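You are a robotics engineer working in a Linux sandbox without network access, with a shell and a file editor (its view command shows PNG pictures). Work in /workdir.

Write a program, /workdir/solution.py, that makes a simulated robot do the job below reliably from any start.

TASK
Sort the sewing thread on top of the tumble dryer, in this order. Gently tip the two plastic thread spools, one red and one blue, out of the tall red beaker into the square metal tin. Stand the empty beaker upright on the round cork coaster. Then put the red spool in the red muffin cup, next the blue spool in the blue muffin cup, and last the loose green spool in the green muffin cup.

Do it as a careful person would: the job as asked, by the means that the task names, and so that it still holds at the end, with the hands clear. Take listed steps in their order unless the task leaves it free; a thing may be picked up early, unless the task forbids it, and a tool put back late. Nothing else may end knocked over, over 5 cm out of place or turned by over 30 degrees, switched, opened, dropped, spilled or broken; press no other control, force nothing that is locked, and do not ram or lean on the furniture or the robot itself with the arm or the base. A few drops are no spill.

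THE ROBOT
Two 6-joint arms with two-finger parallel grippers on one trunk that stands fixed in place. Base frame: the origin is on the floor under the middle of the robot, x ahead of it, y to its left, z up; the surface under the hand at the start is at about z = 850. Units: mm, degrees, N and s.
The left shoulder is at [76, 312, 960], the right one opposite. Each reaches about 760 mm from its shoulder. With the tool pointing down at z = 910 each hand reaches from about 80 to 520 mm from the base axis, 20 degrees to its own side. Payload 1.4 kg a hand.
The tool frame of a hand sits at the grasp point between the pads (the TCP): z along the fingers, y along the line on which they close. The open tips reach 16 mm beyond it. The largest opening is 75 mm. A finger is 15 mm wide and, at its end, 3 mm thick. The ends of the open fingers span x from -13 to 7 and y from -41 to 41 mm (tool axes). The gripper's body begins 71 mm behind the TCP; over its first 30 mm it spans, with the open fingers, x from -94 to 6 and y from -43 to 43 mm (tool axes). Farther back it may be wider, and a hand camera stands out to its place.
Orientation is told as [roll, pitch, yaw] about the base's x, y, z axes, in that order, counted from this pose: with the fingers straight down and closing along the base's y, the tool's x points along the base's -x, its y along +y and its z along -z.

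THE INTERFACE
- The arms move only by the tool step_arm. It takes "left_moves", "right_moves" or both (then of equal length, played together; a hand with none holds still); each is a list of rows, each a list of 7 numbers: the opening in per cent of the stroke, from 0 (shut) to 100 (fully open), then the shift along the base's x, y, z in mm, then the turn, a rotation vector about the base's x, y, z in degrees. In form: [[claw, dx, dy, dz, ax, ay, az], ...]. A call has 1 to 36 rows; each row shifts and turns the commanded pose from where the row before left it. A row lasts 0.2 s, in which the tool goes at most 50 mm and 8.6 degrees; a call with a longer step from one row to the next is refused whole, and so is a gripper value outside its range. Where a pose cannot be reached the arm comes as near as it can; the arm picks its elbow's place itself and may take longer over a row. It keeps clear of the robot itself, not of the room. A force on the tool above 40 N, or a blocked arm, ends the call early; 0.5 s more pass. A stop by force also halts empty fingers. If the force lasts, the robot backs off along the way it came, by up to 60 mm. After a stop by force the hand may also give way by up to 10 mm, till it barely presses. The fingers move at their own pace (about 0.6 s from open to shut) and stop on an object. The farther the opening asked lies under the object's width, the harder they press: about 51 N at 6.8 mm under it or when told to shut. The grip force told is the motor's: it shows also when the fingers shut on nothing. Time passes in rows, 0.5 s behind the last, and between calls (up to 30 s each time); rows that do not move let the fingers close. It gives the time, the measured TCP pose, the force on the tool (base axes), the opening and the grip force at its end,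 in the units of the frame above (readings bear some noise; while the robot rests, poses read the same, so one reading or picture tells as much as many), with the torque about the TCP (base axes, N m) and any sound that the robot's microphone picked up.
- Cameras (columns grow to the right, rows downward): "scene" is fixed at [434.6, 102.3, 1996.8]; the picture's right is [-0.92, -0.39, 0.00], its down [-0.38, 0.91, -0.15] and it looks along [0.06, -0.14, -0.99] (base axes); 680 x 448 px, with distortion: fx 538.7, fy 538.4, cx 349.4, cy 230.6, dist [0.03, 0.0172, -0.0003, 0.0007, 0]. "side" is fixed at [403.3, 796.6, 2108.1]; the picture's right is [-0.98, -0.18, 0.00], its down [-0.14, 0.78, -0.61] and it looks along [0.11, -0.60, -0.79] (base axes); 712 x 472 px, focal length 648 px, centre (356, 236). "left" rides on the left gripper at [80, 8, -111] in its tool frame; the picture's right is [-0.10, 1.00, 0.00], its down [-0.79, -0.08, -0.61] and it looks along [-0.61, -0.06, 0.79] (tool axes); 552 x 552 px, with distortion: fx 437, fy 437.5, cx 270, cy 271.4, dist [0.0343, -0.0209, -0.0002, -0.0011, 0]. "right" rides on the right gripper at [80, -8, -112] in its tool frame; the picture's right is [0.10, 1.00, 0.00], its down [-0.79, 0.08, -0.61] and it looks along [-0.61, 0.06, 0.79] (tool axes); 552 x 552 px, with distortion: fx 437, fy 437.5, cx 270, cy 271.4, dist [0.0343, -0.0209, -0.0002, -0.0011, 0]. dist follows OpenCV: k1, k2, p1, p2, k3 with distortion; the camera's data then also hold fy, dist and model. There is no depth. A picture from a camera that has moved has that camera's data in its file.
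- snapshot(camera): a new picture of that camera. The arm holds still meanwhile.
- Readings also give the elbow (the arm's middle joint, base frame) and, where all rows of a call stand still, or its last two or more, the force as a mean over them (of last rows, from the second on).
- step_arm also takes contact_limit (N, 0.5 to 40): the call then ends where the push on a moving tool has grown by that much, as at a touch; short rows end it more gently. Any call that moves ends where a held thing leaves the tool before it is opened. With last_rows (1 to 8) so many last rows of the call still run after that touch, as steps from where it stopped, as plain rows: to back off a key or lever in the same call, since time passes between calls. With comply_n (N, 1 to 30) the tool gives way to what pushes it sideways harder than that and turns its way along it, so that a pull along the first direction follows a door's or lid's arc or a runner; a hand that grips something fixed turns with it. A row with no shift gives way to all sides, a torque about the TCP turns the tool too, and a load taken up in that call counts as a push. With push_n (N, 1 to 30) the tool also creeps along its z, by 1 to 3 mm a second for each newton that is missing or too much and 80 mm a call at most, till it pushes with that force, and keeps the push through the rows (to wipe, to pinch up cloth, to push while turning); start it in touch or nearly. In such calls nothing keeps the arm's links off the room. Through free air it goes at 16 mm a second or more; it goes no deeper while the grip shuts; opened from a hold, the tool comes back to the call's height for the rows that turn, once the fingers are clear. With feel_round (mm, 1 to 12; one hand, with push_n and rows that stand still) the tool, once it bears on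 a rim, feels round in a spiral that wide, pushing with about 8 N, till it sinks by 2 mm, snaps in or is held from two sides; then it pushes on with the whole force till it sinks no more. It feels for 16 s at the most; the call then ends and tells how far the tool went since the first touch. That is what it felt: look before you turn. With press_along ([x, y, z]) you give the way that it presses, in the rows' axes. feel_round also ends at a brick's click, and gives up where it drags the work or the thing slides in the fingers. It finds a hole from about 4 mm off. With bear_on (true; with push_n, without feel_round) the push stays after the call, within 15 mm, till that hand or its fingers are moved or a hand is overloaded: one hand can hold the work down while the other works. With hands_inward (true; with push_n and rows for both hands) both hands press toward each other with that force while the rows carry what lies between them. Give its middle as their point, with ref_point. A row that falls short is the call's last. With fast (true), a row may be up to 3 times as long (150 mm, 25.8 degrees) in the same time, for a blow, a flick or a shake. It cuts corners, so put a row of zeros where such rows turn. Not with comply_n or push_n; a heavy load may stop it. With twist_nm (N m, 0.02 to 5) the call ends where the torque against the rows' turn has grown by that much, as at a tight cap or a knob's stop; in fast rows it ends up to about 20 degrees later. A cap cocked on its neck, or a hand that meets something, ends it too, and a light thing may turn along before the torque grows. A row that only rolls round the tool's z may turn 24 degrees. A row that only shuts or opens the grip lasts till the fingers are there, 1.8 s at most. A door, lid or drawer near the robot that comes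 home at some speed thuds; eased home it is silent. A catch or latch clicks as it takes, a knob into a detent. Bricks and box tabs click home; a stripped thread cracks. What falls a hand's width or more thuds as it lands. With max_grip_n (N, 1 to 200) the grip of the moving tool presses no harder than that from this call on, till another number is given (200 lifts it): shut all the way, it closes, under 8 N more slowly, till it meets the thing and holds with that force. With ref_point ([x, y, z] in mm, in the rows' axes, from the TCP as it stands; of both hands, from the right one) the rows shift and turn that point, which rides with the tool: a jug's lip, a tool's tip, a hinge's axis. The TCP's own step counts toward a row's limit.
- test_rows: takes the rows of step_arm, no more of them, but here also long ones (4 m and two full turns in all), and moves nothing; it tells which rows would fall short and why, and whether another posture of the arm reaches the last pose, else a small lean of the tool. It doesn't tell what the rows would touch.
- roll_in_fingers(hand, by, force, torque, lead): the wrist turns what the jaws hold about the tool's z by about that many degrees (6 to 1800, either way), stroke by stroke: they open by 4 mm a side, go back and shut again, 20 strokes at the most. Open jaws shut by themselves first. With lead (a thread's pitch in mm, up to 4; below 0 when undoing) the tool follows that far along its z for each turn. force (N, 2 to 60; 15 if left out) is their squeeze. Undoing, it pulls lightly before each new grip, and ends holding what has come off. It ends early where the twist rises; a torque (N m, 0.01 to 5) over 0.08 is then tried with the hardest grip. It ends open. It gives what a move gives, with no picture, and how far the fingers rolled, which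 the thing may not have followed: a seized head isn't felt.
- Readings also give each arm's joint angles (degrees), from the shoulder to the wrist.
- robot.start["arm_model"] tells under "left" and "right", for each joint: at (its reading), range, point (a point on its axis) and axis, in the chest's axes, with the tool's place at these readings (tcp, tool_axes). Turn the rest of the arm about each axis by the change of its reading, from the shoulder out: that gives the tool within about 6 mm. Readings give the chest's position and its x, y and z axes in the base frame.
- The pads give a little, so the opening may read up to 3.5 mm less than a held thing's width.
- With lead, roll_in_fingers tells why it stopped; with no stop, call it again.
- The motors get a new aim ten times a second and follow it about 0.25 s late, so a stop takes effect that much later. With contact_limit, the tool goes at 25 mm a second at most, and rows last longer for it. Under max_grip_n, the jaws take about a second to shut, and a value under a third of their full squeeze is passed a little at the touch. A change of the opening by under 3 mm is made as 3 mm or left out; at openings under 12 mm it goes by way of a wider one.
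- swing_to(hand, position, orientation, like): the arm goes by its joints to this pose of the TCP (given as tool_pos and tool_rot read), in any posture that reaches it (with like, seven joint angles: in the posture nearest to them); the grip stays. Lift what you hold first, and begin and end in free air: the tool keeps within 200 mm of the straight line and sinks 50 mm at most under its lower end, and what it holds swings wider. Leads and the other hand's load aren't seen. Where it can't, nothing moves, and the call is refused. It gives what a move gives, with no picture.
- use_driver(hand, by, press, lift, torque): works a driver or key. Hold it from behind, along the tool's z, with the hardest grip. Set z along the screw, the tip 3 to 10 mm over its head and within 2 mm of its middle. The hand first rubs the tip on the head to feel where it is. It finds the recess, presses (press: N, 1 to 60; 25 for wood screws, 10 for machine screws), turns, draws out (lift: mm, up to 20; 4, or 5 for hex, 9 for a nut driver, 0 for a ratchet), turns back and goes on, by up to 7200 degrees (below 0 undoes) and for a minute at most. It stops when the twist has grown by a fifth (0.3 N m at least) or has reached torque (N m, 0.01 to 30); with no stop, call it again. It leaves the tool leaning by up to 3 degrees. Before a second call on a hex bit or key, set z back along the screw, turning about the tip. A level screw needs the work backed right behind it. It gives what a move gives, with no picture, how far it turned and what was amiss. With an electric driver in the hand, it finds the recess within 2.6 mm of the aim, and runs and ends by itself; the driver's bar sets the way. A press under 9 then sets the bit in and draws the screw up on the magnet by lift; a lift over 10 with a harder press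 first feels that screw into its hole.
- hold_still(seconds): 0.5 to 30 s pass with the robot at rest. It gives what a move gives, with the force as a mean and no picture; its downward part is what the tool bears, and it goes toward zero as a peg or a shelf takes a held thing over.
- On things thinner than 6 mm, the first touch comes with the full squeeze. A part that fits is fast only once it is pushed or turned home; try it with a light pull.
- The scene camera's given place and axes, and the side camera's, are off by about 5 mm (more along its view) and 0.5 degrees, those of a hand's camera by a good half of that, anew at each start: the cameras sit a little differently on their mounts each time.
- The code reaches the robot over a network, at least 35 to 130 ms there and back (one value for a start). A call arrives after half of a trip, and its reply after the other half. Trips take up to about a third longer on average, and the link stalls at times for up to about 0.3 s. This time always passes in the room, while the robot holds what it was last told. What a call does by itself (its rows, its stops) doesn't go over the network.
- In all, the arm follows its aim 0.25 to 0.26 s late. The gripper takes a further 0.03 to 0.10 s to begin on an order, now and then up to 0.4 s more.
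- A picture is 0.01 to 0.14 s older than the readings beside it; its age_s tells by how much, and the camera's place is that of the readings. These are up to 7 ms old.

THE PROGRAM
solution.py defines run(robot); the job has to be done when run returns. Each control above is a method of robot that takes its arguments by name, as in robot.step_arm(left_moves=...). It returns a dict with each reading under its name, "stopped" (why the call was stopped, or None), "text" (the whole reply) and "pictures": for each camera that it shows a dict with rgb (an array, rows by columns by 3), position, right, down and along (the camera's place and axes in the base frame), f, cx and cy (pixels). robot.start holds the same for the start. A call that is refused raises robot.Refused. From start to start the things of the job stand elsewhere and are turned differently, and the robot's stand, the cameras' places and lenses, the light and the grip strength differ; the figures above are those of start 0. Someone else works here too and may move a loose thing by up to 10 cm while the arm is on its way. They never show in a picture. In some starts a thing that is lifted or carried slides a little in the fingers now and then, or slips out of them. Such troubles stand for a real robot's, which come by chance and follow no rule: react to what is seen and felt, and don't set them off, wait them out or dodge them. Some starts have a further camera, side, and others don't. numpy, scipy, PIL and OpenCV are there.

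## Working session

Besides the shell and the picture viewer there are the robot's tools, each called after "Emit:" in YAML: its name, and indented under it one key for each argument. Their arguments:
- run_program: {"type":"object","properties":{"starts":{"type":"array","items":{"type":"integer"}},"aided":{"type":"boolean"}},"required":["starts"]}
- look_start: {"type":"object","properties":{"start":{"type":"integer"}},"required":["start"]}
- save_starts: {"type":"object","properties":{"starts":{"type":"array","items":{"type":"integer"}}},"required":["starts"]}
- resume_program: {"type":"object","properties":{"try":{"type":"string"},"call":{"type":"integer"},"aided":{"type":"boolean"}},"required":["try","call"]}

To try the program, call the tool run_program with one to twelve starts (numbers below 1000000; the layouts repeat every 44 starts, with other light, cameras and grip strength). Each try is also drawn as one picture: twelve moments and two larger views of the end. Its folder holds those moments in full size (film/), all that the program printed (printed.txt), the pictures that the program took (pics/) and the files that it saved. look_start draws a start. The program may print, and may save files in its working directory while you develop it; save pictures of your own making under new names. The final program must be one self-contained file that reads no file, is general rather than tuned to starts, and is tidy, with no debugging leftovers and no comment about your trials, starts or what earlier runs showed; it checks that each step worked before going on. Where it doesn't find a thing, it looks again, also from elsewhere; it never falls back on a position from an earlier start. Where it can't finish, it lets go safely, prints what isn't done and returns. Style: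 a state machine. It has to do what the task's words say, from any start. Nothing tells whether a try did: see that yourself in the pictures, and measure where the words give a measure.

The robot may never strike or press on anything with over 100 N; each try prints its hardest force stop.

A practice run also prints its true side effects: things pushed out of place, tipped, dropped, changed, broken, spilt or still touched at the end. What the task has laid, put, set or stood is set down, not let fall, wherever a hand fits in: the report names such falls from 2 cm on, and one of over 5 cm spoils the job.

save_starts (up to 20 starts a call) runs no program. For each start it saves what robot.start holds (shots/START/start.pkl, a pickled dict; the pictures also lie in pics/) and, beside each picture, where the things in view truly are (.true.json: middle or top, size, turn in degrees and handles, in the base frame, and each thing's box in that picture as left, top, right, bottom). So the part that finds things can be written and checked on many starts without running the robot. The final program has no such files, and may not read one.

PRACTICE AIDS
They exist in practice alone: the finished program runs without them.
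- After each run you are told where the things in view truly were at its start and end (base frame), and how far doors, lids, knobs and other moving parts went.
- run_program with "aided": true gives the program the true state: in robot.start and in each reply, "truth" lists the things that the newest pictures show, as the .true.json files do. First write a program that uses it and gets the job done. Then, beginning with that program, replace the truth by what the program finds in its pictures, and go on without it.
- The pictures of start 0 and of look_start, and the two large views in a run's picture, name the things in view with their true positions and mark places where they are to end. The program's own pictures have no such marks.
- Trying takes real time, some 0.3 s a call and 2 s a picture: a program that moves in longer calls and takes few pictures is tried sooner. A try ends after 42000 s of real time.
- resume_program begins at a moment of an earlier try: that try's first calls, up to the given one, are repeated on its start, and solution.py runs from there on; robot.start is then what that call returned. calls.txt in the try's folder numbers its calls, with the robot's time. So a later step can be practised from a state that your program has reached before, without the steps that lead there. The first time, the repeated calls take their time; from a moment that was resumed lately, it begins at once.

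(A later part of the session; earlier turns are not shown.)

```bash
cd /workdir; cat src/p4*.py
```

```text
# ----------------------------------------------------------------------------------------------
# The scene: one estimate of the things' places, the cameras' errors and the arms' errors
# ----------------------------------------------------------------------------------------------

COLOURS = ("red", "blue", "green")
WORK_MIDDLE, WORK_RADIUS = np.array([600.0, 0.0]), 440.0
SEARCH_STEP = {"beaker": 6.0, "cup": 4.0, "coaster": 5.0, "tin": 10.0, "spool": 3.0}
GOOD_MATCH = {"beaker": 0.5, "cup": 0.55, "coaster": 0.5, "tin": 0.35, "spool": 0.4}
JOINT_PLAY = np.array([1.2, 1.2, 1.2, 0.4, 0.4, 0.3])
REST_POSTURE = np.array([0.0, 27.0, 93.0, 60.0, 90.0, 0.0])
CUBE = np.array(grid([-1, 1], [-1, 1], [-1, 1]), float).T
Sighting = namedtuple("Sighting", "trace place rest")


class Belief:
    """A Gaussian estimate made of named blocks of numbers."""

    def __init__(self):
        self.mean, self.covariance, self.blocks = np.zeros(0), np.zeros((0, 0)), {}

    def __getitem__(self, name):
        return self.mean[self.blocks[name]]

    def sigma(self, name):
        return np.sqrt(np.diag(self.covariance))[self.blocks[name]]

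    def reset(self, name, sigma, value=0.0):
        if name not in self.blocks:
            self.blocks[name] = len(self.mean) + np.arange(len(sigma))
            self.mean = np.pad(self.mean, (0, len(sigma)))
            self.covariance = np.pad(self.covariance, (0, len(sigma)))
        self.loosen(name, sigma, keep=0.0)
        self.mean[self.blocks[name]] = value

    def loosen(self, name, sigma, keep=1.0):
        """Scales a block by keep and adds doubt to it."""
        block = self.blocks[name]
        self.mean[block] *= keep
        self.covariance[block] *= keep
        self.covariance[:, block] *= keep
        self.covariance[block, block] += np.square(sigma)

    def given(self, name, values):
        """The likeliest values of all blocks for each of some values of one."""
        block = self.blocks[name]
        states = self.mean + (values - self[name]) @ np.linalg.solve(self.covariance[np.ix_(block, block)], self.covariance[block])
        return {other: states[:, block] for other, block in self.blocks.items()}

    def weigh(self, names, residuals, adopt):
        """Misfit of a measurement that depends on the named blocks; adopts it if asked to."""
        used = np.concatenate([self.blocks[name] for name in names])
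        splits = np.cumsum([len(self.blocks[name]) for name in names])[:-1]
        prior = self.covariance[np.ix_(used, used)]
        information = np.linalg.inv(prior)
        state, posterior, misfit = robust_fit(
            lambda states: residuals(dict(zip(names, np.split(states, splits, -1)))), self.mean[used], information)
        if adopt:
            gain = self.covariance[:, used] @ information
            self.mean += gain @ (state - self.mean[used])
            self.covariance += gain @ (posterior - prior) @ gain.T
        return misfit


class Scene:
    """What is known of the things and of where the hands and cameras truly are."""

    def __init__(self, start):
        self.belief = Belief()
        self.tin = Thing("tin", "tin", "dark")
        self.beaker = Thing("beaker", "beaker", "red")
        self.coaster = Thing("coaster", "coaster", "cork")
        self.cups = {colour: Thing(colour + " cup", "cup", colour) for colour in COLOURS}
        self.spools = {colour: Thing(colour + " spool", "spool", colour) for colour in COLOURS}
        self.things = [self.beaker, *self.cups.values(), self.coaster, self.tin, *self.spools.values()]
        self.spools["red"].sought = self.spools["blue"].sought = False
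        self.mounts, self.last_joints, self.mount_known = {}, {}, set()
        self.counter_edge = -np.inf
        for name, shot in start["pictures"].items():
            if name in SIDE:
                self.mounts[name] = inverse(read_pose(start, name)) @ Picture(shot).told_pose
                self.last_joints[name] = read_joints(start, name)
                self.belief.reset((name, "mount"), [1.8, 1.8, 3.0, 0.25, 0.25, 0.25])
                self.doubt_arm(name)
            else:
                self.belief.reset((name, "mount"), [4.0, 4.0, 8.0, 0.4, 0.4, 0.4])

    def doubt_arm(self, hand):
        """Sets up an arm's errors: degrees in the joints, yet few mm at the TCP in the rest posture."""
        self.belief.reset((hand, "joints"), [0.7, 0.7, 0.7, 3.0, 3.0, 3.0])
        self.belief.reset((hand, "foot"), [30.0, 30.0, 30.0])
        self.belief.reset((hand, "play"), JOINT_PLAY)
        self.belief.weigh([(hand, "joints"), (hand, "foot"), (hand, "play")], lambda state: origin(
            self.tool(hand, REST_POSTURE, state) - tool_pose(hand, REST_POSTURE)) / 3.0, adopt=True)

    def pose(self, thing):
        return thing.pose_at(self.belief[thing.name])

    def spot(self, thing):
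        return self.belief[thing.name][:2]

    def put(self, thing, place, rest=None, doubt=40.0):
        """Starts a thing's estimate anew at a place (x, y, yaw)."""
        thing.rest = thing.rest if rest is None else rest
        thing.located, thing.missing, thing.seen_near = True, False, False
        turned = thing is self.tin or thing.kind == "spool" and thing.lying
        self.belief.reset(thing.name, [doubt, doubt, 20.0 if turned else 0.01], place)

    def lose(self, thing, hint):
        """Forgets a thing's place; it will be sought round the hint first."""
        thing.located, thing.sought, thing.hint = False, True, np.array(hint[:2])

    def slide(self, thing, offset, doubt):
        self.put(thing, self.belief[thing.name] + np.r_[offset[:2], 0.0], doubt=doubt)

    def tool(self, hand, joints, state=None):
        """True pose of the tool at the given joint readings."""
        state = state or self.belief
        return shift(state[hand, "foot"]) @ tool_pose(hand, joints + state[hand, "joints"]) @ nudge(state[hand, "play"])

    def joints(self, hand, pose):
        """Joint readings at which the tool is truly at the poses, and whether they can be had."""
        state = self.belief
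        joints, spare = solve_joints(hand, shift(-state[hand, "foot"]) @ pose @ inverse(nudge(state[hand, "play"])))
        joints = joints - state[hand, "joints"]
        return joints, (spare > 0) & (joints > JOINT_LOW).all(-1) & (joints < JOINT_HIGH).all(-1)

    def camera(self, name, picture, state=None):
        state = state or self.belief
        pose = picture.told_pose
        if name in SIDE:
            pose = self.tool(name, self.last_joints[name], state) @ self.mounts[name]
        return pose @ nudge(state[name, "mount"])

    def eye(self, hand):
        """Pose of a hand's camera in its tool frame."""
        return self.mounts[hand] @ nudge(self.belief[hand, "mount"])

    def floor(self, spots):
        """Height of what a spool would lie on at some spots."""
        if not self.tin.located:
            return np.full(len(spots), TOP)
        local = moved(inverse(self.pose(self.tin)), np.c_[spots, np.zeros(len(spots))])
        return TOP + TIN_WALL * (beyond_tin_wall(local) < 0)

    def in_tin(self, thing):
        return thing.located and self.floor(self.spot(thing)[None])[0] > TOP

    def update(self, name, picture, arms):
        """Takes in a picture; returns the things that it shows."""
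        if name in SIDE:
            self.follow_hand(name, picture, arms[name])
        hidden = self.robot_mask(name, picture, inverse(self.camera(name, picture)), arms)
        unsure = name in SIDE and self.belief.sigma((name, "joints"))[3] > 2.0
        if unsure:
            self.lock_on(name, picture, hidden)
        view = inverse(self.camera(name, picture))
        held = [arm.held for arm in arms.values()]
        sightings, unknown = {}, {thing for thing in self.things if not thing.located}
        for thing in self.things:
            if thing.sought and thing not in held:
                evidence = self.evidence_for(picture, view, thing) * ~hidden
                sighting = self.sight(name, picture, evidence, view, thing, unsure)
                if sighting:
                    sightings[thing] = sighting
                elif thing.located and thing is not self.tin and not unsure:
                    thing.missing |= picture.lacks(evidence, thing.kind, view @ self.pose(thing))
        seen = self.absorb(name, picture, sightings)
        for thing in unknown.intersection(sightings).difference(seen):
            thing.located = False
        for thing in seen:
            distance = norm(origin(view @ self.pose(thing)))
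            thing.missing = False
            thing.seen_near |= distance < 300
            if thing.kind == "cup" and self.spools[thing.colour].let_go and distance < 450:
                thing.filled |= picture.shows_contents(thing.colour, view @ self.pose(thing))
            if thing.kind == "spool" and self.in_tin(thing):
                self.keep_inside(thing)
        for thing in {self.beaker, self.coaster}.intersection(seen):
            self.counter_edge = max(self.counter_edge, self.spot(thing)[1] + COASTER_RADIUS + 5)
        return seen

    def lock_on(self, hand, picture, hidden):
        """Finds a wrist's errors roughly, as those at which the known things fit its picture best."""
        fine = np.arange(-10.0, 10.1, 1.0)
        errors = np.array(grid([0.0], [0.0], [0.0], fine, fine, fine[::2])).T
        views = inverse(self.camera(hand, picture, self.belief.given((hand, "joints"), errors)))
        fit = sum(picture.match(picture.evidence[thing.colour] * ~hidden, thing.kind, views @ self.pose(thing)).clip(0.3) - 0.3
                  for thing in self.things if thing.located) - 0.002 * norm(errors) ** 2
        if fit.max() > 0.3:
            self.belief.weigh([(hand, "joints")], lambda state: 5 * (state[hand, "joints"] - errors[fit.argmax()])[:, 3:], adopt=True)
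            self.belief.loosen((hand, "joints"), [0.0, 0.0, 0.0, 1.0, 1.0, 1.5])

    def keep_inside(self, spool):
        """Moves the tin's estimate where a spool would otherwise reach into its wall."""
        def overlap(state):
            pose = inverse(self.tin.pose_at(state["tin"])) @ spool.pose_at(state[spool.name])
            return (beyond_tin_wall(moved(pose, SKETCH["spool"])).max(-1, keepdims=True) + TIN_WALL).clip(0)

        if 0.5 < overlap(self.belief)[0] < 9.0:
            self.belief.loosen("tin", [2.0, 2.0, 0.3])
            self.belief.weigh(["tin", spool.name], lambda state: 4 * overlap(state), adopt=True)

    def follow_hand(self, hand, picture, arm):
        """Notes the arm's posture at a picture, and sets the camera's mount by the open fingers."""
        joints = solve_joints(hand, picture.told_pose @ inverse(self.mounts[hand]))[0]
        keep = 0.9 * np.exp(-norm(joints - self.last_joints[hand]) / 30.0)
        self.belief.loosen((hand, "play"), JOINT_PLAY * np.sqrt(1 - keep**2), keep)
        self.last_joints[hand] = joints
        if hand in self.mount_known or arm.gap < STROKE - 1:
            return
        points, directions = finger_outline()

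        def outline(pose):
            ahead = picture.pixels(moved(pose, points + 0.1 * directions)) - picture.pixels(moved(pose, points))
            return points, unit(ahead[:, ::-1] * [-1, 1])

        trace = picture.trace(picture.evidence["dark"], "fingers", outline, inverse(self.eye(hand)),
                              [6, 6, 6, 0.3, 0.3, 0.3], 24)
        if trace and trace.share > 0.7:
            self.belief.weigh([(hand, "mount")], lambda state: 2 * trace.weight * picture.misses(
                inverse(self.mounts[hand] @ nudge(state[hand, "mount"])), trace), adopt=True)
            self.mount_known.add(hand)

    def review_hold(self, hand, picture, arm):
        """Corrects a hold that has clearly slid or swung between the pads; False if nothing is there."""
        view, kind = inverse(self.eye(hand)), arm.held.kind
        free = ~picture.cover([moved(view, part) for part in hand_solids(arm.gap)], 4)
        evidence = picture.evidence[arm.held.colour] * free * (picture.evidence["dark"] < 1.0)

        def outline(tool):
            points, normals = picture.silhouette(kind, tool @ arm.hold)
            return moved(arm.hold, points), normals

        for reach in (5.0, 12.0):
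            trace = picture.trace(evidence, kind, outline, view, [reach, 0.7, reach, 0.7, 1.5 * reach, 0.7], 3.5 * reach)
            if trace and trace.support > 0.7 and len(trace.points) >= 15:
                hold = inverse(view) @ trace.pose @ arm.hold
                if norm(moved(hold, SKETCH[kind]) - moved(arm.hold, SKETCH[kind])).max() > 5.0:
                    arm.hold = hold
                return True
        return not picture.lacks(evidence, kind, view @ arm.hold)

    def robot_mask(self, name, picture, view, arms):
        """The part of a picture that the arms and what they hold cover."""
        solids = []
        for hand, arm in arms.items():
            tool = view @ self.tool(hand, self.last_joints[hand] if hand == name else arm.joints)
            solids += [moved(tool, part) for part in hand_solids(arm.gap)]
            if arm.held:
                solids.append(moved(tool @ arm.hold, 1.1 * np.vstack(PARTS[arm.held.kind])))
            if hand != name:
                knots = [origin(frame) for frame in arm_frames(hand, arm.joints)[:4]]
                solids += [moved(view, np.vstack([a + 45 * CUBE, b + 45 * CUBE])) for a, b in zip(knots, knots[1:])]
                solids += [moved(tool, ball[:3] + ball[3] * CUBE) for ball in BODY_BALLS]
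        return picture.cover(solids, 6 if name in SIDE else 4)

    def evidence_for(self, picture, view, thing):
        """A thing's evidence, but none for it on things of its colour and none against it where it may be hidden."""
        eye = origin(inverse(view))
        alike, screens = [], []
        for other in self.things:
            if other is thing or not other.located or other is self.coaster:
                continue
            pose = self.pose(other)
            solid = moved(view @ pose, np.vstack(PARTS[other.kind]))
            if other is self.tin:
                behind = origin(self.pose(thing) if thing.located else pose) if thing.located or thing.kind == "spool" else eye
                for wall in pose @ turn(2, [0, 90, 180, 270]):
                    if np.prod(moved(inverse(wall), np.array([eye, behind]))[:, 0] - TIN_HALF) < 0:
                        screens.append(moved(view @ wall, TIN_FACE))
            elif other.colour == thing.colour:
                if other.kind != "spool":
                    alike.append(solid)
                if other.kind == "cup" and thing.let_go:
                    alike.append(moved(view @ pose, CUP_CONTENTS))
            elif thing is self.coaster:
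                alike.append(solid)
            elif not thing.located or norm(self.spot(other) - eye[:2]) < norm(self.spot(thing) - eye[:2]):
                screens.append(solid)
        evidence = picture.evidence[thing.colour]
        return evidence * ~(picture.cover(alike, 2) | picture.cover(screens, 2) & (evidence < 0.5))

    def search(self, picture, evidence, view, thing, centre, radius):
        """The best score of a thing's silhouette around a spot, with that place and rest."""
        step = min(SEARCH_STEP[thing.kind], radius / 3)
        offsets = np.arange(-radius, radius + 1, step)
        spots = np.array(grid(offsets, offsets)).T
        spots = centre + spots[norm(spots) <= radius + 1]
        if thing is not self.tin:
            middle = moved(view, np.c_[spots, np.full(len(spots), TOP + np.ptp(SKETCH[thing.kind][:, 2]) / 2.5)])
            spots = spots[in_front(middle) & (sample(evidence, picture.pixels(middle)[:, None])[:, 0] > 0.3)]
            spots = spots[::1 + len(spots) // 3000]
        attitudes, floors = [(thing.rest, np.arange(0.0, 90.0, 0.6 * step) if thing is self.tin else [0.0])], 0 * spots[:, 0]
        if thing.kind == "spool":
            attitudes = [(spool_rest(False), [0.0]), (spool_rest(True), np.arange(0.0, 180.0, 15.0))]
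            floors = self.floor(spots)
        results = []
        for rest, yaws in attitudes if len(spots) else []:
            scores = np.array([picture.match(evidence, thing.kind, view @ shift(*spots.T, floors) @ turn(2, yaw) @ rest)
                               for yaw in yaws])
            row, column = np.unravel_index(scores.argmax(), scores.shape)
            results.append((scores[row, column], np.r_[spots[column], yaws[row]], shift(floors[column] * UP) @ rest))
        return sorted(results, key=lambda result: -result[0])

    def sight(self, name, picture, evidence, view, thing, unsure):
        """A thing's outline in a picture, sought where it was and else all around."""
        options, glimpses = [], []

        def consider(place, rest, reach, as_before):
            pose = view @ shift(*place[:2], 0.0) @ turn(2, place[2]) @ rest
            size = picture.focal[0] / max(norm(origin(pose)), 120.0)
            sway = 8.0 if thing.kind == "spool" else 3.0 if unsure or not as_before else 1.0
            trace = picture.trace(evidence, thing.kind, lambda at: picture.silhouette(thing.kind, at), pose,
                                  [1.5 * reach] * 3 + [sway] * 3, max(4.0, reach * size))
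            if trace and trace.support > 0.55:
                trust = (1.0 if name in SIDE else 0.4) * (0.4 if thing is self.tin else 1.0)
                merit = trace.support + trace.share + as_before * (0.15 if size > 1.6 else 0.6)
                merit += 0.12 * (tilt(rest) > 45 and self.floor(place[None, :2])[0] > TOP)
                options.append((merit, Sighting(trace._replace(weight=trust * trace.weight), place, rest)))

        regions = [(WORK_MIDDLE, WORK_RADIUS)] if thing.missing or not thing.located else []
        if not thing.located and thing.hint is not None:
            regions.insert(0, (thing.hint, 130.0))
        if thing.located:
            regions[:0] = [(self.spot(thing), 60.0 if unsure else 24.0), (self.spot(thing), 130.0)]
            if not unsure and self.belief.sigma(thing.name)[:2].max() < 8:
                consider(self.belief[thing.name], thing.rest, 5.0, True)
        if not (options and options[0][1].trace.support > 0.75 and thing.kind != "spool"):
            for centre, radius in regions:
                for score, place, rest in self.search(picture, evidence, view, thing, centre, radius):
                    if score > GOOD_MATCH[thing.kind]:
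                        consider(place, rest, SEARCH_STEP[thing.kind], False)
                        glimpses.append((score, place, rest))
                if any(sighting.trace.support > 0.7 for _, sighting in options):
                    break
        if not options:
            if thing.kind == "spool" and glimpses and (thing.missing or not thing.located):
                score, place, rest = max(glimpses, key=lambda glimpse: glimpse[0])
                if score > 0.65 and self.floor(place[None, :2])[0] > TOP:
                    self.put(thing, place, rest, 10.0)
            return None
        sighting = max(options, key=lambda option: option[0])[1]
        if not thing.located:
            self.put(thing, sighting.place, sighting.rest)
        elif thing.kind == "spool" and name not in SIDE and thing.seen_near and norm(sighting.place[:2] - self.spot(thing)) < 20:
            return sighting._replace(trace=sighting.trace._replace(weight=0.0), place=self.belief[thing.name], rest=thing.rest)
        return sighting

    def absorb(self, name, picture, sightings):
        """Adopts the outlines of one picture; a clear one that contradicts the rest has been moved."""
        parts = ("mount", "joints", "foot", "play") if name in SIDE else ("mount",)

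        def weigh(things, adopt=False):
            def residuals(state):
                view = inverse(self.camera(name, picture, state))
                return np.hstack([sightings[thing].trace.weight * picture.misses(
                    view @ thing.pose_at(state[thing.name]), sightings[thing].trace) for thing in things])
            blocks = [(name, part) for part in parts] + [thing.name for thing in things]
            return self.belief.weigh(blocks, residuals, adopt) if things else 0.0

        for thing, (_, place, rest) in sightings.items():
            period = 90.0 if thing is self.tin else 180.0
            turned = (place[2] - self.belief[thing.name][2] + period / 2) % period - period / 2
            if np.abs(rest - thing.rest).max() > 0.5 or abs(turned) > 20:
                self.put(thing, place, rest)
            else:
                self.belief.mean[self.belief.blocks[thing.name][2]] = place[2] - turned
                self.belief.loosen(thing.name, [1.0, 1.0, 3.0] if thing.kind == "spool" else [0.3, 0.3, 0.1])
        steady, odd = list(sightings), []
        while weigh(steady) > 20 + 7 * len(steady):
            odd.append(min(steady, key=lambda thing: weigh([other for other in steady if other is not thing])))
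            steady.remove(odd[-1])
        for thing in odd:
            trace, place, rest = sightings[thing]
            far = norm(place[:2] - self.spot(thing)) > 20
            if trace.support > (0.65 if far else 0.8) and trace.share > (0.3 if far else 0.5):
                self.put(thing, place, rest)
                if weigh(steady + [thing]) < weigh(steady) + 30:
                    steady.append(thing)
        weigh(steady, adopt=True)
        return steady
```

```bash
cd /workdir; cat src/p3*.py; cat dev/rp.py; cat dev/faults.py; cat dev/states.sh; grep -n "CUP_" src/p2*.py
```

```text
# ----------------------------------------------------------------------------------------------
# Vision: colour evidence, silhouette search and outline tracing
# ----------------------------------------------------------------------------------------------

DARK_KINDS = ("tin", "fingers")
Trace = namedtuple("Trace", "points pixels normals weight support share pose")


def sample(image, pixels):
    """Image values at an array of pixel positions; zero beyond the border."""
    rows = pixels.reshape(len(pixels), -1, 2).astype(np.float32)
    values = [cv2.remap(image, rows[i:i + 30000], None, cv2.INTER_LINEAR) for i in range(0, len(rows), 30000)]
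    return np.concatenate(values).reshape(pixels.shape[:-1] + image.shape[2:])


def in_front(points):
    return (points[..., 2] > 15) & (norm(points[..., :2]) < 1.5 * points[..., 2])


def robust_fit(residuals, mean, information, rounds=5):
    """Gauss-Newton fit with a Gaussian prior; residuals maps a stack of states to whitened errors."""
    state, probes = mean.copy(), np.vstack([np.zeros(len(mean)), 0.01 * np.eye(len(mean))])
    for _ in range(rounds):
        values = residuals(state + probes)
        error, slope = values[0], (values[1:] - values[0]).T / 0.01
        weighted = slope.T / np.sqrt(1.0 + (error / 0.7) ** 2)
        total = weighted @ slope + information
        state = state - np.linalg.solve(total, weighted @ error + information @ (state - mean))
    misfit = (residuals(state[None]) ** 2).sum() + (state - mean) @ information @ (state - mean)
    return state, np.linalg.inv(total), misfit


class Picture:
    """A camera picture with, for each colour, evidence from -1 (not it) over 0 (unknown) to 1."""

    def __init__(self, shot):
        self.rgb = np.asarray(shot["rgb"], np.float32)
        self.focal = np.array([shot["f"], shot.get("fy", shot["f"])], float)
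        self.centre = np.array([shot["cx"], shot["cy"]], float)
        self.distortion = np.asarray(shot.get("dist", np.zeros(5)), float)
        self.told_pose = shift(np.asarray(shot["position"], float))
        axes = np.array([shot["right"], shot["down"], shot["along"]], float).T
        self.told_pose[:3, :3] = Rotation.from_matrix(axes).as_matrix()
        red, green, blue = np.moveaxis(cv2.GaussianBlur(self.rgb, (0, 0), 0.8), -1, 0)
        total = red + green + blue
        warm, leafy = (red - green) / (total + 15), (green - blue) / (total + 15)
        colours = {
            "red": ramp(warm - 2 * np.maximum(leafy, 0), 0.08, 0.24),
            "blue": ramp(np.minimum(-leafy - warm, -2.5 * leafy), 0.025, 0.125),
            "green": ramp(np.minimum(-warm, leafy), 0.04, 0.14),
            "cork": ramp(np.minimum(warm, leafy), 0.085, 0.125) * ramp(total, 50, 100),
        }
        self.evidence = {name: it - (1 - it) * ramp(total, -1, 50) ** 2 for name, it in colours.items()}
        dark = np.clip(np.log2(0.5 * np.percentile(total, 88) / (total + 1)), -1, 1.5).astype(np.float32)
        self.evidence["dark"] = dark * (np.maximum.reduce(list(colours.values())) < 0.6)

    def pixels(self, points):
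        """Pixel positions of points given in the camera's frame."""
        depth = np.maximum(points[..., 2], 1.0)
        x, y = points[..., 0] / depth, points[..., 1] / depth
        k1, k2, p1, p2, k3 = self.distortion
        r2 = np.minimum(x * x + y * y, 1.5)
        radial = 1 + r2 * (k1 + r2 * (k2 + r2 * k3))
        bent = [x * radial + 2 * p1 * x * y + p2 * (r2 + 2 * x * x), y * radial + 2 * p2 * x * y + p1 * (r2 + 2 * y * y)]
        return np.stack(bent, -1) * self.focal + self.centre

    def cover(self, solids, margin):
        """Mask of what convex solids (points in the camera's frame) cover, widened by some pixels."""
        mask = np.zeros(self.rgb.shape[:2], np.uint8)
        for points in solids:
            points = points[points[:, 2] > 12]
            if len(points) >= 3:
                cv2.fillConvexPoly(mask, cv2.convexHull(self.pixels(points).round().astype(np.int32)), 1)
        return cv2.dilate(mask, np.ones((2 * margin + 1,) * 2, np.uint8)) > 0

    def match(self, evidence, kind, poses):
        """How well the silhouette of a shape fits at each pose in the camera's frame; 1 at best."""
        corners = moved(poses, SKETCH[kind]).astype(np.float32)
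        pixels = self.pixels(corners).astype(np.float32)
        farthest = (pixels @ ring(1.0, 0.0, 8 if kind == "tin" else 12)[:, :2].T.astype(np.float32)).argmax(1)
        hull = np.take_along_axis(pixels, farthest[..., None], 1)
        ahead = np.roll(hull, -1, 1) - hull
        shares = (0.1, 0.3, 0.5, 0.7, 0.9) if kind == "tin" else (0.0, 0.5)
        middle = hull.mean(1, keepdims=True)
        spokes = np.concatenate([hull + ahead * share for share in shares], 1) - middle
        band = unit(spokes) * (1.5 + norm(spokes).mean(1) * (0.05 if kind == "tin" else 0.14))[:, None, None]
        core, inner, outer = (sample(evidence, middle + at) for at in (0.45 * spokes, spokes - band, spokes + band))
        if kind == "tin":
            length = np.tile(norm(ahead), len(shares)) + 1e-3
            each = ((inner - outer) / 2).clip(0, 0.8) * (inner * outer != 0) * ramp(inner, -0.2, 1.0) + inner.clip(-1, 0.15)
            score = (each * length).sum(1) / length.sum(1)
        else:
            score = (0.35 * (core + core.clip(None, 0)) + 0.45 * (inner + inner.clip(None, 0))
                     - 1.2 * outer.clip(0) - 0.2 * outer.clip(None, 0) * inner.clip(0)).mean(1)
        return np.where(in_front(corners).all(1), score, -1.0)

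    def lacks(self, evidence, kind, pose):
        """Whether the picture plainly shows something else where a shape should be."""
        middle = SKETCH[kind].mean(0)
        points = moved(pose, middle + np.vstack([share * (SKETCH[kind] - middle) for share in (0.3, 0.7)]))
        values = sample(evidence, self.pixels(points)[:, None])[:, 0] * in_front(points)
        return (values < -0.5).mean() > 0.5 and (values > 0.3).mean() < 0.2

    def shows_contents(self, colour, pose):
        """Whether a cup shows edges in its mouth that aren't its own, or something of its colour above it."""
        def disc(radius, height):
            return self.cover([moved(pose, ring(radius, height, 32))], 0)

        size = self.focal[0] / norm(origin(pose))
        slope = size * np.hypot(*np.gradient(np.log(cv2.GaussianBlur(self.rgb.sum(-1), (0, 0), 0.5 * size) + 10)))
        plain = disc(CUP_MOUTH - 5, CUP_HEIGHT) & (disc(CUP_FOOT - 6, CUP_FLOOR) | ~disc(CUP_FOOT + 2.5, CUP_FLOOR))
        above = self.cover([moved(pose, CUP_CONTENTS)], 0) & ~self.cover([moved(pose, PARTS["cup"][0])], 2)
        return (slope[plain] > 0.135).sum() > 0.2 * plain.sum() or (self.evidence[colour][above] > 0.5).sum() > 25 * size**2

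    def edges(self, evidence, kind, pixels, normals, reach):
        """Along each outward normal, the spot where the evidence ends, and whether there is one."""
        offsets = np.arange(-round(reach) - 5, round(reach) + 6.0)
        values = sample(evidence, pixels[:, None] + normals[:, None] * offsets[:, None])
        windows = np.lib.stride_tricks.sliding_window_view(values, 4, 1)
        inner, outer, shown = windows[:, :-7].mean(-1), windows[:, 7:].mean(-1), (windows != 0).all(-1)
        contrast = np.minimum(inner, np.maximum(-outer, (0.45 - 0.5 * outer) * shown[:, 7:] * (kind == "spool")))
        if kind in DARK_KINDS:
            contrast = (inner - outer) / 2 * ramp(inner, -0.4, 0.8) * (outer < 0.7) * shown[:, :-7] * shown[:, 7:]
        offsets = offsets[5:-5]
        merit = np.minimum(contrast, 0.6) + 0.15 * (values[:, 4:-6] - values[:, 6:-4] - np.abs(offsets) / reach)
        best = merit.argmax(1)
        offset = offsets[best]
        for _ in range(2):
            across = offset[:, None] + np.arange(-3.5, 3.6, 0.5)
            light = sample(self.rgb, pixels[:, None] + normals[:, None] * across[..., None]) ** 2.2
            behind = light[:, -2:].mean(1, keepdims=True)
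            step = light[:, :2].mean(1, keepdims=True) - behind
            shade = unit(behind + 300.0) * (kind not in DARK_KINDS)
            hue = step - 0.9 * (step * shade).sum(-1, keepdims=True) * shade
            share = ((light - behind) * hue).sum(-1) / ((step * hue).sum(-1) + 1e-6)
            offset = offset - 3.75 + 0.5 * share.clip(0, 1).sum(1)
        return pixels + normals * offset[:, None], contrast[np.arange(len(best)), best] > 0.3

    def silhouette(self, kind, pose):
        """Points of a shape on its outline at a pose in the camera's frame, and the outward normals."""
        hulls = []
        for part in PARTS[kind]:
            part = part[in_front(moved(pose, part))]
            if len(part) < 4:
                return np.zeros((0, 3)), np.zeros((0, 2))
            pixels = self.pixels(moved(pose, part)).astype(np.float32)
            order = cv2.convexHull(pixels, returnPoints=False)[:, 0]
            hulls.append((part[order], pixels[order]))
        points, normals = [], []
        for corners, pixels in hulls:
            ahead = np.roll(pixels, -1, 0) - pixels
            ends = np.r_[0.0, np.cumsum(norm(ahead))]
            stops = np.arange(0.0, ends[-1] - 1e-3, np.clip(ends[-1] / 60, 3.0, 10.0))
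            side = np.searchsorted(ends, stops, "right") - 1
            share = ((stops - ends[side]) / norm(ahead)[side])[:, None]
            free = np.array([all(cv2.pointPolygonTest(other, tuple(spot.tolist()), True) < -0.5
                                 for _, other in hulls if other is not pixels)
                             for spot in pixels[side] + ahead[side] * share], bool)
            points.append((corners[side] * (1 - share) + np.roll(corners, -1, 0)[side] * share)[free])
            normals.append(unit(ahead[side, ::-1] * [1, -1])[free])
        return np.vstack(points), np.vstack(normals)

    def misses(self, poses, trace):
        """Pixels by which a traced outline is missed at each pose in the camera's frame."""
        return ((self.pixels(moved(poses, trace.points)) - trace.pixels) * trace.normals).sum(-1)

    def trace(self, evidence, kind, outline, pose, freedom, reach):
        """Fits an outline (a function of the pose) to the picture; None if too little of it shows."""
        twist = np.zeros(6)
        for stage in (reach, 0.6 * reach, 0.35 * reach, 0.2 * reach, 0.0):
            stage = max(stage, 2.5)
            points, normals = outline(pose @ nudge(twist))
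            if len(points) < 10:
                return None
            expected = self.pixels(moved(pose @ nudge(twist), points))
            pixels, found = self.edges(evidence, kind, expected, normals, stage)
            if found.sum() < 8:
                return None
            trace = Trace(points[found], pixels[found], normals[found], 0.0, 0.0, 0.0, pose)
            information = np.diag(np.asarray(freedom, float) ** -2) * max(1.0, found.sum() / 15)
            twist = robust_fit(lambda twists: self.misses(pose @ nudge(twists), trace) * 3 / stage,
                               np.zeros(6), information, rounds=6)[0]
        pose = pose @ nudge(twist)
        noise = np.hypot(0.8, (0.9 if kind == "spool" else 0.3) * self.focal[0] / np.median(moved(pose, points)[:, 2]))
        good = np.abs(self.misses(pose, trace)) < 1.2 * noise
        if good.sum() < 8:
            return None
        inner, outer = (sample(evidence, (expected + side * normals)[:, None])[:, 0] for side in (-3, 3))
        shown = (np.abs(inner) > 0.2) & (np.abs(outer) > 0.2) & ((inner < 0.5) | (outer < 0.5) | (kind not in DARK_KINDS))
        weight = np.sqrt(min(1.0, 12 / good.sum())) / noise
        support = good.sum() / max(shown.sum(), good.sum(), 12)
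        return Trace(trace.points[good], trace.pixels[good], trace.normals[good], weight, support,
                     good.sum() / len(points), pose)
from lib import *
import sys,copy
class R: pass
def logof(run): return pickle.load(open(glob.glob(f'/workdir/runs/{run}*/log.pkl' if '_' not in run else f'/workdir/runs/{run}/log.pkl')[0],'rb'))
def restore(start,st):
    r=R(); r.start=start; sc=Scene(start); sc.belief.__dict__.update(copy.deepcopy(st['belief']))
    for t in sc.things: t.__dict__.update(st['things'][t.name])
    sc.__dict__.update(copy.deepcopy(st['other'])); arms={h:Arm(r,sc,h) for h in SIDE}
    for h,a in arms.items():
        a.__dict__.update(copy.deepcopy(st['arms'][h])); a.held=next((t for t in sc.things if t.name==a.held),None)
    return sc,arms
def relook(start,L,n,pre=None):
    l=next(l for l in L if l[0]=='look' and l[1]==n); rep=next(c for c in L if c[0]=='call' and c[1]==n)[4]
    sc,arms=restore(start,l[3]); pic=Picture(rep['pictures'][l[2]])
    if pre: pre(sc)
    a=arms.get(l[2])
    if a and a.held:
        h=a.hold; ok=sc.review_hold(l[2],pic,a); print('   hold',ok,step_between(h,a.hold))
    seen=sc.update(l[2],pic,arms)
    print(n,l[2],[(t.name,sc.belief[t.name].round().tolist()) if t.kind=='spool' else t.name for t in seen],'odd',[t.name for t in LAST['s'] if t not in seen],'missing',[t.name for t in sc.things if t.missing])
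    return sc,arms,pic,l[2]
if __name__=='__main__':
    start,L=logof(sys.argv[1]); ims=[]
    for n in map(int,sys.argv[2:]):
        sc,arms,pic,c=relook(start,L,n); ims.append(draw(sc,c,pic,LAST['s'],str(n)))
    sheet(ims,min(3,len(ims)),k=.85 if len(ims)>2 else 1)


# ---- fault injection (development only) ----
FAULTS = dict(early=0.15, late=0.35, slip=0.6, slip_beaker=0.4)
RAD = {"beaker": 40, "cup": 34, "coaster": 45, "tin": 125, "spool": 22}
_init = Job.__init__
def init(self, robot):
    _init(self, robot); self.hit = set(); self.blind = False
    self.rng = np.random.default_rng(int(robot.start['pictures']['scene']['rgb'].astype(np.int64).sum()) % 100000 + SEED)
Job.__init__ = init
SEED = 0
def displace(self, thing, why):
    sc = self.scene
    if not thing.located or (thing.kind == 'spool' and thing.colour != 'green'): return False
    xs = [sc.spot(t) for t in sc.things if t.located]
    for _ in range(300):
        a = self.rng.uniform(0, 2 * np.pi); d = self.rng.uniform(40, 100) * np.array([np.cos(a), np.sin(a)]); p = sc.spot(thing) + d
        if p[0] < min(x[0] for x in xs) - 5 or p[0] > max(x[0] for x in xs) or p[1] + RAD[thing.kind] > sc.counter_edge: continue
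        if all(norm(p - sc.spot(t)) > RAD[t.kind] + RAD[thing.kind] + 12 for t in sc.things if t is not thing and t.located and not sc.in_tin(t)):
            for t in sc.things:
                if t is thing or (thing is sc.tin and sc.in_tin(t)): sc.belief.mean[sc.belief.blocks[t.name][:2]] += d
            say('FAULT', why, thing.name, d.round()); return True
    return False
_line = Job.line_up
def line_up(self, arm, thing, plan):
    if thing not in self.hit and thing is not self.scene.tin:
        self.hit.add(thing); u = self.rng.random()
        if u < FAULTS['early'] : displace(self, thing, 'early')
        elif u < FAULTS['early'] + FAULTS['late']:
            _line(self, arm, thing, plan)
            self.blind = displace(self, thing, 'late')
    try: move = _line(self, arm, thing, plan)
    finally: self.blind = False
    if arm.held and (arm.held, 's') not in self.hit and arm.held.kind == 'spool':
        self.hit.add((arm.held, 's'))
        if self.rng.random() < FAULTS['slip'] / 2: slip(self, arm)
    return move
Job.line_up = line_up
_confirm = Job.confirm
Job.confirm = lambda self, arm, thing: None if self.blind else _confirm(self, arm, thing)
_stand = Job.stand_beaker
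def stand_beaker(self):
    if 'stand' not in self.hit:
        self.hit.add('stand')
        if self.rng.random() < 0.6: displace(self, self.scene.coaster, 'early'); self.hit.add(self.scene.coaster)
    return _stand(self)
Job.stand_beaker = stand_beaker
_pour = Job.pour
def pour(self):
    if self.scene.tin not in self.hit:
        self.hit.add(self.scene.tin)
        if self.rng.random() < FAULTS['early'] and not self.count['draws']: displace(self, self.scene.tin, 'early')
    return _pour(self)
Job.pour = pour
def slip(self, arm):
    say('FAULT slip', arm.held.name, origin(arm.pose))
    arm.open(min(arm.gap + 14, 75)); arm.wait(0.6); arm.claw = 0.0; arm.send([arm.command] * 5)
    raise Setback('the held thing left the tool')
_take = Job.take
def take(self, arm, thing, move):
    _take(self, arm, thing, move)
    if (thing, 't') not in self.hit:
        self.hit.add((thing, 't'))
        if self.rng.random() < (FAULTS['slip_beaker'] if thing.kind == 'beaker' else FAULTS['slip'] / 2): slip(self, arm)
Job.take = take
#!/bin/bash
for d in "$@"; do echo -n "$d: "; grep -E "^==|^PRINT|^FAULT" /workdir/runs/$d/dev.txt | sed -E 's/^== ([a-z_]+) #([0-9]+).*/\1/; s/PRINT Setback: (.{0,40}).*/[\1]/; s/PRINT //; s/^FAULT (.*)/{\1}/; s/take_beaker/B/; s/check_pour/k/; s/^pour/P/; s/stand_beaker/S/; s/take_spool/t/; s/free_spool/F/; s/put_spool/p/; s/check_spool/c/; s/draw_tin/D/; s/return_tin/R/; s/finish/./; s/recover/!/' | tr -d '\n'; echo; done
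9:CUP_HEIGHT, CUP_FOOT, CUP_MOUTH, CUP_FLOOR = 30.5, 22.2, 33.0, 3.0
30:    "cup": [cone(0.0, CUP_HEIGHT, CUP_FOOT, CUP_MOUTH)],
40:    "cup": cone(0.0, CUP_HEIGHT, CUP_FOOT, CUP_MOUTH, count=16),
50:CUP_CONTENTS = cone(CUP_HEIGHT, 50.0, CUP_MOUTH, CUP_MOUTH + 2.0)
73:        wall = np.abs(radius + 0.7 - np.interp(z, [0, CUP_HEIGHT], [CUP_FOOT, CUP_MOUTH])) - 0.7
74:        return np.minimum(outside(wall, z - CUP_HEIGHT), outside(radius - CUP_FOOT, z - CUP_FLOOR))
```

```bash
cd /workdir; grep -n "look #17[0-9]\|look #18[0-9]" -A6 runs/020_start5001/dev.txt | head -80; ls runs/020_start5001 | head; dev/states.sh 020_start5001 | tail -30
```

```text
calls.txt
dev.txt
film
film.png
log.pkl
pics
printed.txt
solution.py
020_start5001: BPkS{late coaster [-19. -38.]}[the beaker is not in the middle of the c]!BStpctFt{slip blue spool [558.9  27.9 912. ]}[the held thing left the tool]!tp{late blue cup [44. 38.]}ct{late green spool [  0. -70.]}[the fingers missed the green spool]!t{slip green spool [ 381.3 -274.5  921.4]}[the held thing left the tool]!tp{slip green spool [ 556.5 -255.4  921.4]}[the held thing left the tool]!c.Done.
```

```bash
cd /workdir/dev; grep -n "#17[0-9]\|#18[0-9]" ../runs/020_start5001/dev.txt | cut -c1-260 | head -30; python3 rp.py 020_start5001 176 177 178
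```

```text
135:  #171 in(3) [ 511.4 -153.7  887.1] head 18 pitch 54 lean 0 gap None room 6.1 merit 3.9 miss [ 0.6 -0.5 -0.6]
137:== check_spool #174 t=284.2
138:  #176 right: tin bc+59[ 470 -190    0]F  
139:  #177 scene: bea rcF bcF coa tin  
140:  #178 side: bea rcF bcF gc tin  
141:== take_spool #178 t=286.1
142:  #180 right: rcF bcF gc tin gs  
143:  #182 right: rcF bcF gc gs  
145:  #187 in(3) [ 383.2 -344.2  876.9] head 22 pitch 81 lean 0 gap 50 room 11.0 merit 10.7 miss [-0.4  0.9  0.2]
146:  #188 close gap 0.0 force 23.6
148:== recover #188 t=304.4
176 right ['tin', 'blue cup'] odd ['green cup'] missing []
177 scene ['beaker', 'red cup', 'blue cup', 'coaster', 'tin'] odd [] missing []
178 side ['beaker', 'red cup', 'blue cup', 'green cup', 'tin'] odd [] missing []
```

View /workdir/dev/z.png

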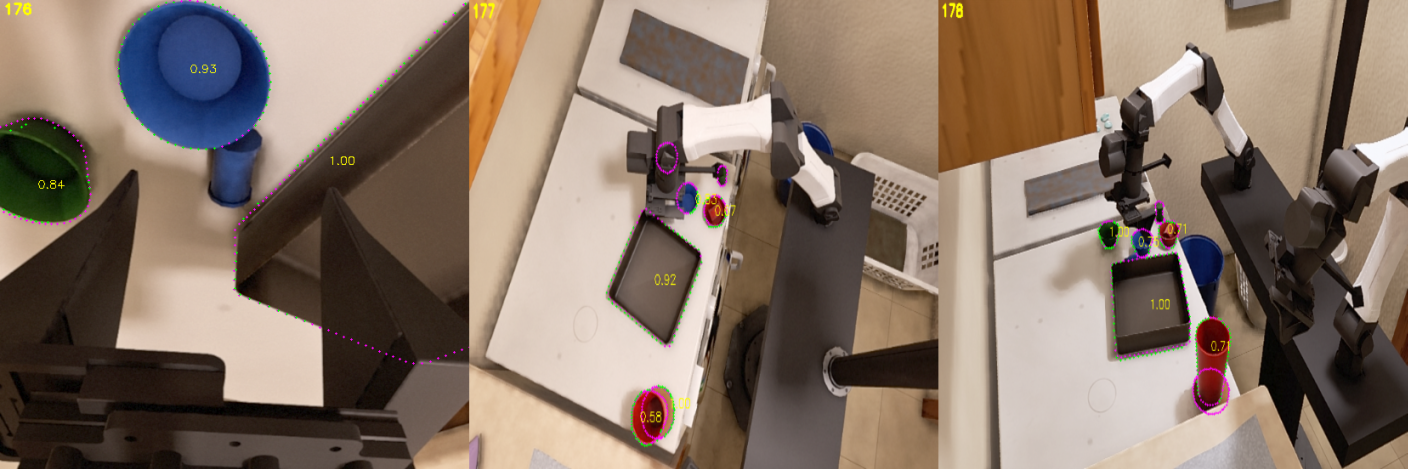

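```bash
cd /workdir/dev; cat cuptest2.py; cat lib.py | head -60; ls -la /tmp/cupdata.pkl; cat cupdata.py
```

```text
from cups import *
D=pickle.load(open('/tmp/cupdata.pkl','rb')); P=[Picture(d['shot']) for d in D]; full=np.array([d['full'] for d in D])
def maps(pic,colour,pose,sig,m1,off):
    size=pic.focal[0]/norm(origin(pose))
    light=np.log(cv2.GaussianBlur(pic.rgb.sum(-1),(0,0),sig*size)+off)
    slope=np.hypot(*np.gradient(light))*size
    mouth=pic.cover([moved(pose,ring(CUP_MOUTH-m1,CUP_HEIGHT,32))],0)
    floor=pic.cover([moved(pose,ring(CUP_FOOT+2,CUP_FLOOR,32))],1)&~pic.cover([moved(pose,ring(CUP_FOOT-6,CUP_FLOOR,32))],0)
    above=pic.cover([moved(pose,CUP_CONTENTS)],0)&~pic.cover([moved(pose,PARTS['cup'][0])],2)&(pic.evidence[colour]>0.5)
    return slope,mouth&~floor,above.sum()/size**2
for sig in (0.5,0.8):
  for m1 in (4,7,10):
    for off in (10,40):
        M=[maps(p,d['col'],d['pose'],sig,m1,off) for p,d in zip(P,D)]; ab=np.array([m[2]>20 for m in M]); s=''
        for q in (70,80,90,95):
            v=np.array([np.percentile(m[0][m[1]],q) for m in M]); e=np.sort(v[~full]); f=np.sort(v[full&~ab])
            s+=' | q%d e %.3f %.3f f %.3f %.3f'%(q,e[-3],e[-1],f[0],f[2])
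        print(sig,m1,off,s)
from common import *
import time
for f in sorted(glob.glob('/workdir/src/p*.py')): exec(compile(open(f).read(),f,'exec'))
np.set_printoptions(suppress=True,precision=1,linewidth=200)
class FakeArm:
    def __init__(s,r,h): s.joints=read_joints(r,h); s.gap=r[h+'_finger_gap']; s.held=None
def errs(sc,T,seen=None):
    o=[]; off=np.median([sc.spot(t)-T[t.name.replace(' ','_')][:2] for t in sc.things if t.located and t.name.replace(' ','_') in T],0)
    for t in sc.things:
        k=t.name.replace(' ','_')
        if k not in T:
            if t.located: o.append(f'{k}:FALSE{sc.spot(t)}')
            continue
        if not t.located: o.append(k+':NONE'); continue
        e=norm(sc.spot(t)-T[k][:2]-off); s=f'{e:.0f}'
        if t is sc.tin: s+='/%.0f'%((sc.belief['tin'][2]-T['tin_yaw']+45)%90-45)
        if t.kind=='spool' and t.lying: s+='L'
        o.append((k+':BAD' if e>8 else '')+s+('' if seen is None or t in seen else '-'))
    return ' '.join(o)
def draw(sc,c,pic,sightings=None,label=''):
    im=np.ascontiguousarray((255*(pic.rgb[:,:,::-1]/255)**.7).astype(np.uint8)); view=inverse(sc.camera(c,pic))
    for t in sc.things:
        if t.located:
            P=view@sc.pose(t); X,_=pic.silhouette(t.kind,P)
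            for u in pic.pixels(moved(P,X)): cv2.circle(im,tuple(np.clip(u,-9,999).round().astype(int).tolist()),1,(255,0,255),-1)
    for t,s in (sightings or {}).items():
        for u in s[0].pixels: cv2.circle(im,tuple(u.round().astype(int).tolist()),1,(0,255,0),-1)
        cv2.putText(im,'%.2f'%s[0].support,tuple(s[0].pixels.mean(0).astype(int).tolist()),0,.45,(0,255,255),1)
    cv2.putText(im,label,(4,16),0,.55,(0,255,255),2)
    return cv2.resize(im,(552,552)) if im.shape[0]!=552 else im
def sheet(ims,n=4,f='/workdir/dev/z.png',k=1.0):
    ims=list(ims)
    while len(ims)%n: ims.append(ims[0]*0)
    im=np.vstack([np.hstack(ims[i:i+n]) for i in range(0,len(ims),n)]); cv2.imwrite(f,cv2.resize(im,None,fx=k,fy=k,interpolation=cv2.INTER_AREA))
LAST={}
_ab=Scene.absorb
def _absorb(self,name,picture,sightings): LAST['s']=dict(sightings); return _ab(self,name,picture,sightings)
Scene.absorb=_absorb
-rw-r--r-- 1 agent agent 146376295 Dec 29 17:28 /tmp/cupdata.pkl
from cups import *
start=pickle.load(open('/workdir/shots/0/start.pkl','rb')); D=[]
for f in sorted(glob.glob('/workdir/runs/01[3678]_*/log.pkl')):
    L=pickle.load(open(f,'rb'))[1]; run=f.split('/')[-2]; st=None; done=set(); nl=0
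    for e in L:
        if e[0]=='state': st=e[2]; done=e[4]['sorted']; nl=0
        if e[0]=='call' and e[2]=='snapshot': last=e[4]
        if e[0]=='look' and e[2]=='right' and not e[4]['arms']['right']['held']:
            nl+=1; shot=last['pictures']['right']; sc=scene_of(e[4],start); pic=None
            for col in COLOURS:
                cup=sc.cups[col]
                if cup.name not in e[5]: continue
                pic=pic or Picture(shot); cam=sc.camera('right',pic); pose=inverse(cam)@sc.pose(cup)
                px=pic.pixels(moved(pose,CUP_CONTENTS)); d=norm(origin(pose))
                if d>380 or px.min()<5 or px[:,0].max()>547 or px[:,1].max()>330: continue
                cur=st=='check_spool' and col==next(c for c in COLOURS if c not in done)
                D.append(dict(run=run,n=e[1],col=col,shot=shot,pose=pose,full=col in done or cur,cur=cur,d=d))
pickle.dump(D,open('/tmp/cupdata.pkl','wb')); print(len(D),sum(d['full'] for d in D),sum(d['cur'] for d in D))
```

```bash
cd /workdir/dev; grep -n "#24[0-9]\|#25[0-9]" ../runs/020_start5004/dev.txt | cut -c1-260 | head -30; python3 rp.py 020_start5004 246 250
```

```text
185:  #241 scene: bea rcF bcF tin gc+89[ 682 -213    0]  
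186:  #242 side: bea rcF bcF gc tin  
187:  #243 left: bea rcF coa tin  
188:  #244 right: rcF bcF gc tin  
189:== check_spool #244 t=389.2
190:  #246 right: bcF gc gs+new[ 739 -111   10]  
191:  #247 scene: bea rcF bcF gc tin gs  
192:  #248 side: bea rcF bcF gc tin gs  
193:  #250 right: bcF gc tin  
194:== finish #250 t=397.3
195:  #252 scene: bea rcF bcF gc tin  
196:  #253 side: bea rcF bcF gc coa tin  
197:  #254 left: bea rcF tin  
246 right ['blue cup', 'green cup', ('green spool', [739.0, -111.0, 10.0])] odd [] missing []
250 right ['blue cup', 'green cup', 'tin'] odd [] missing []
```

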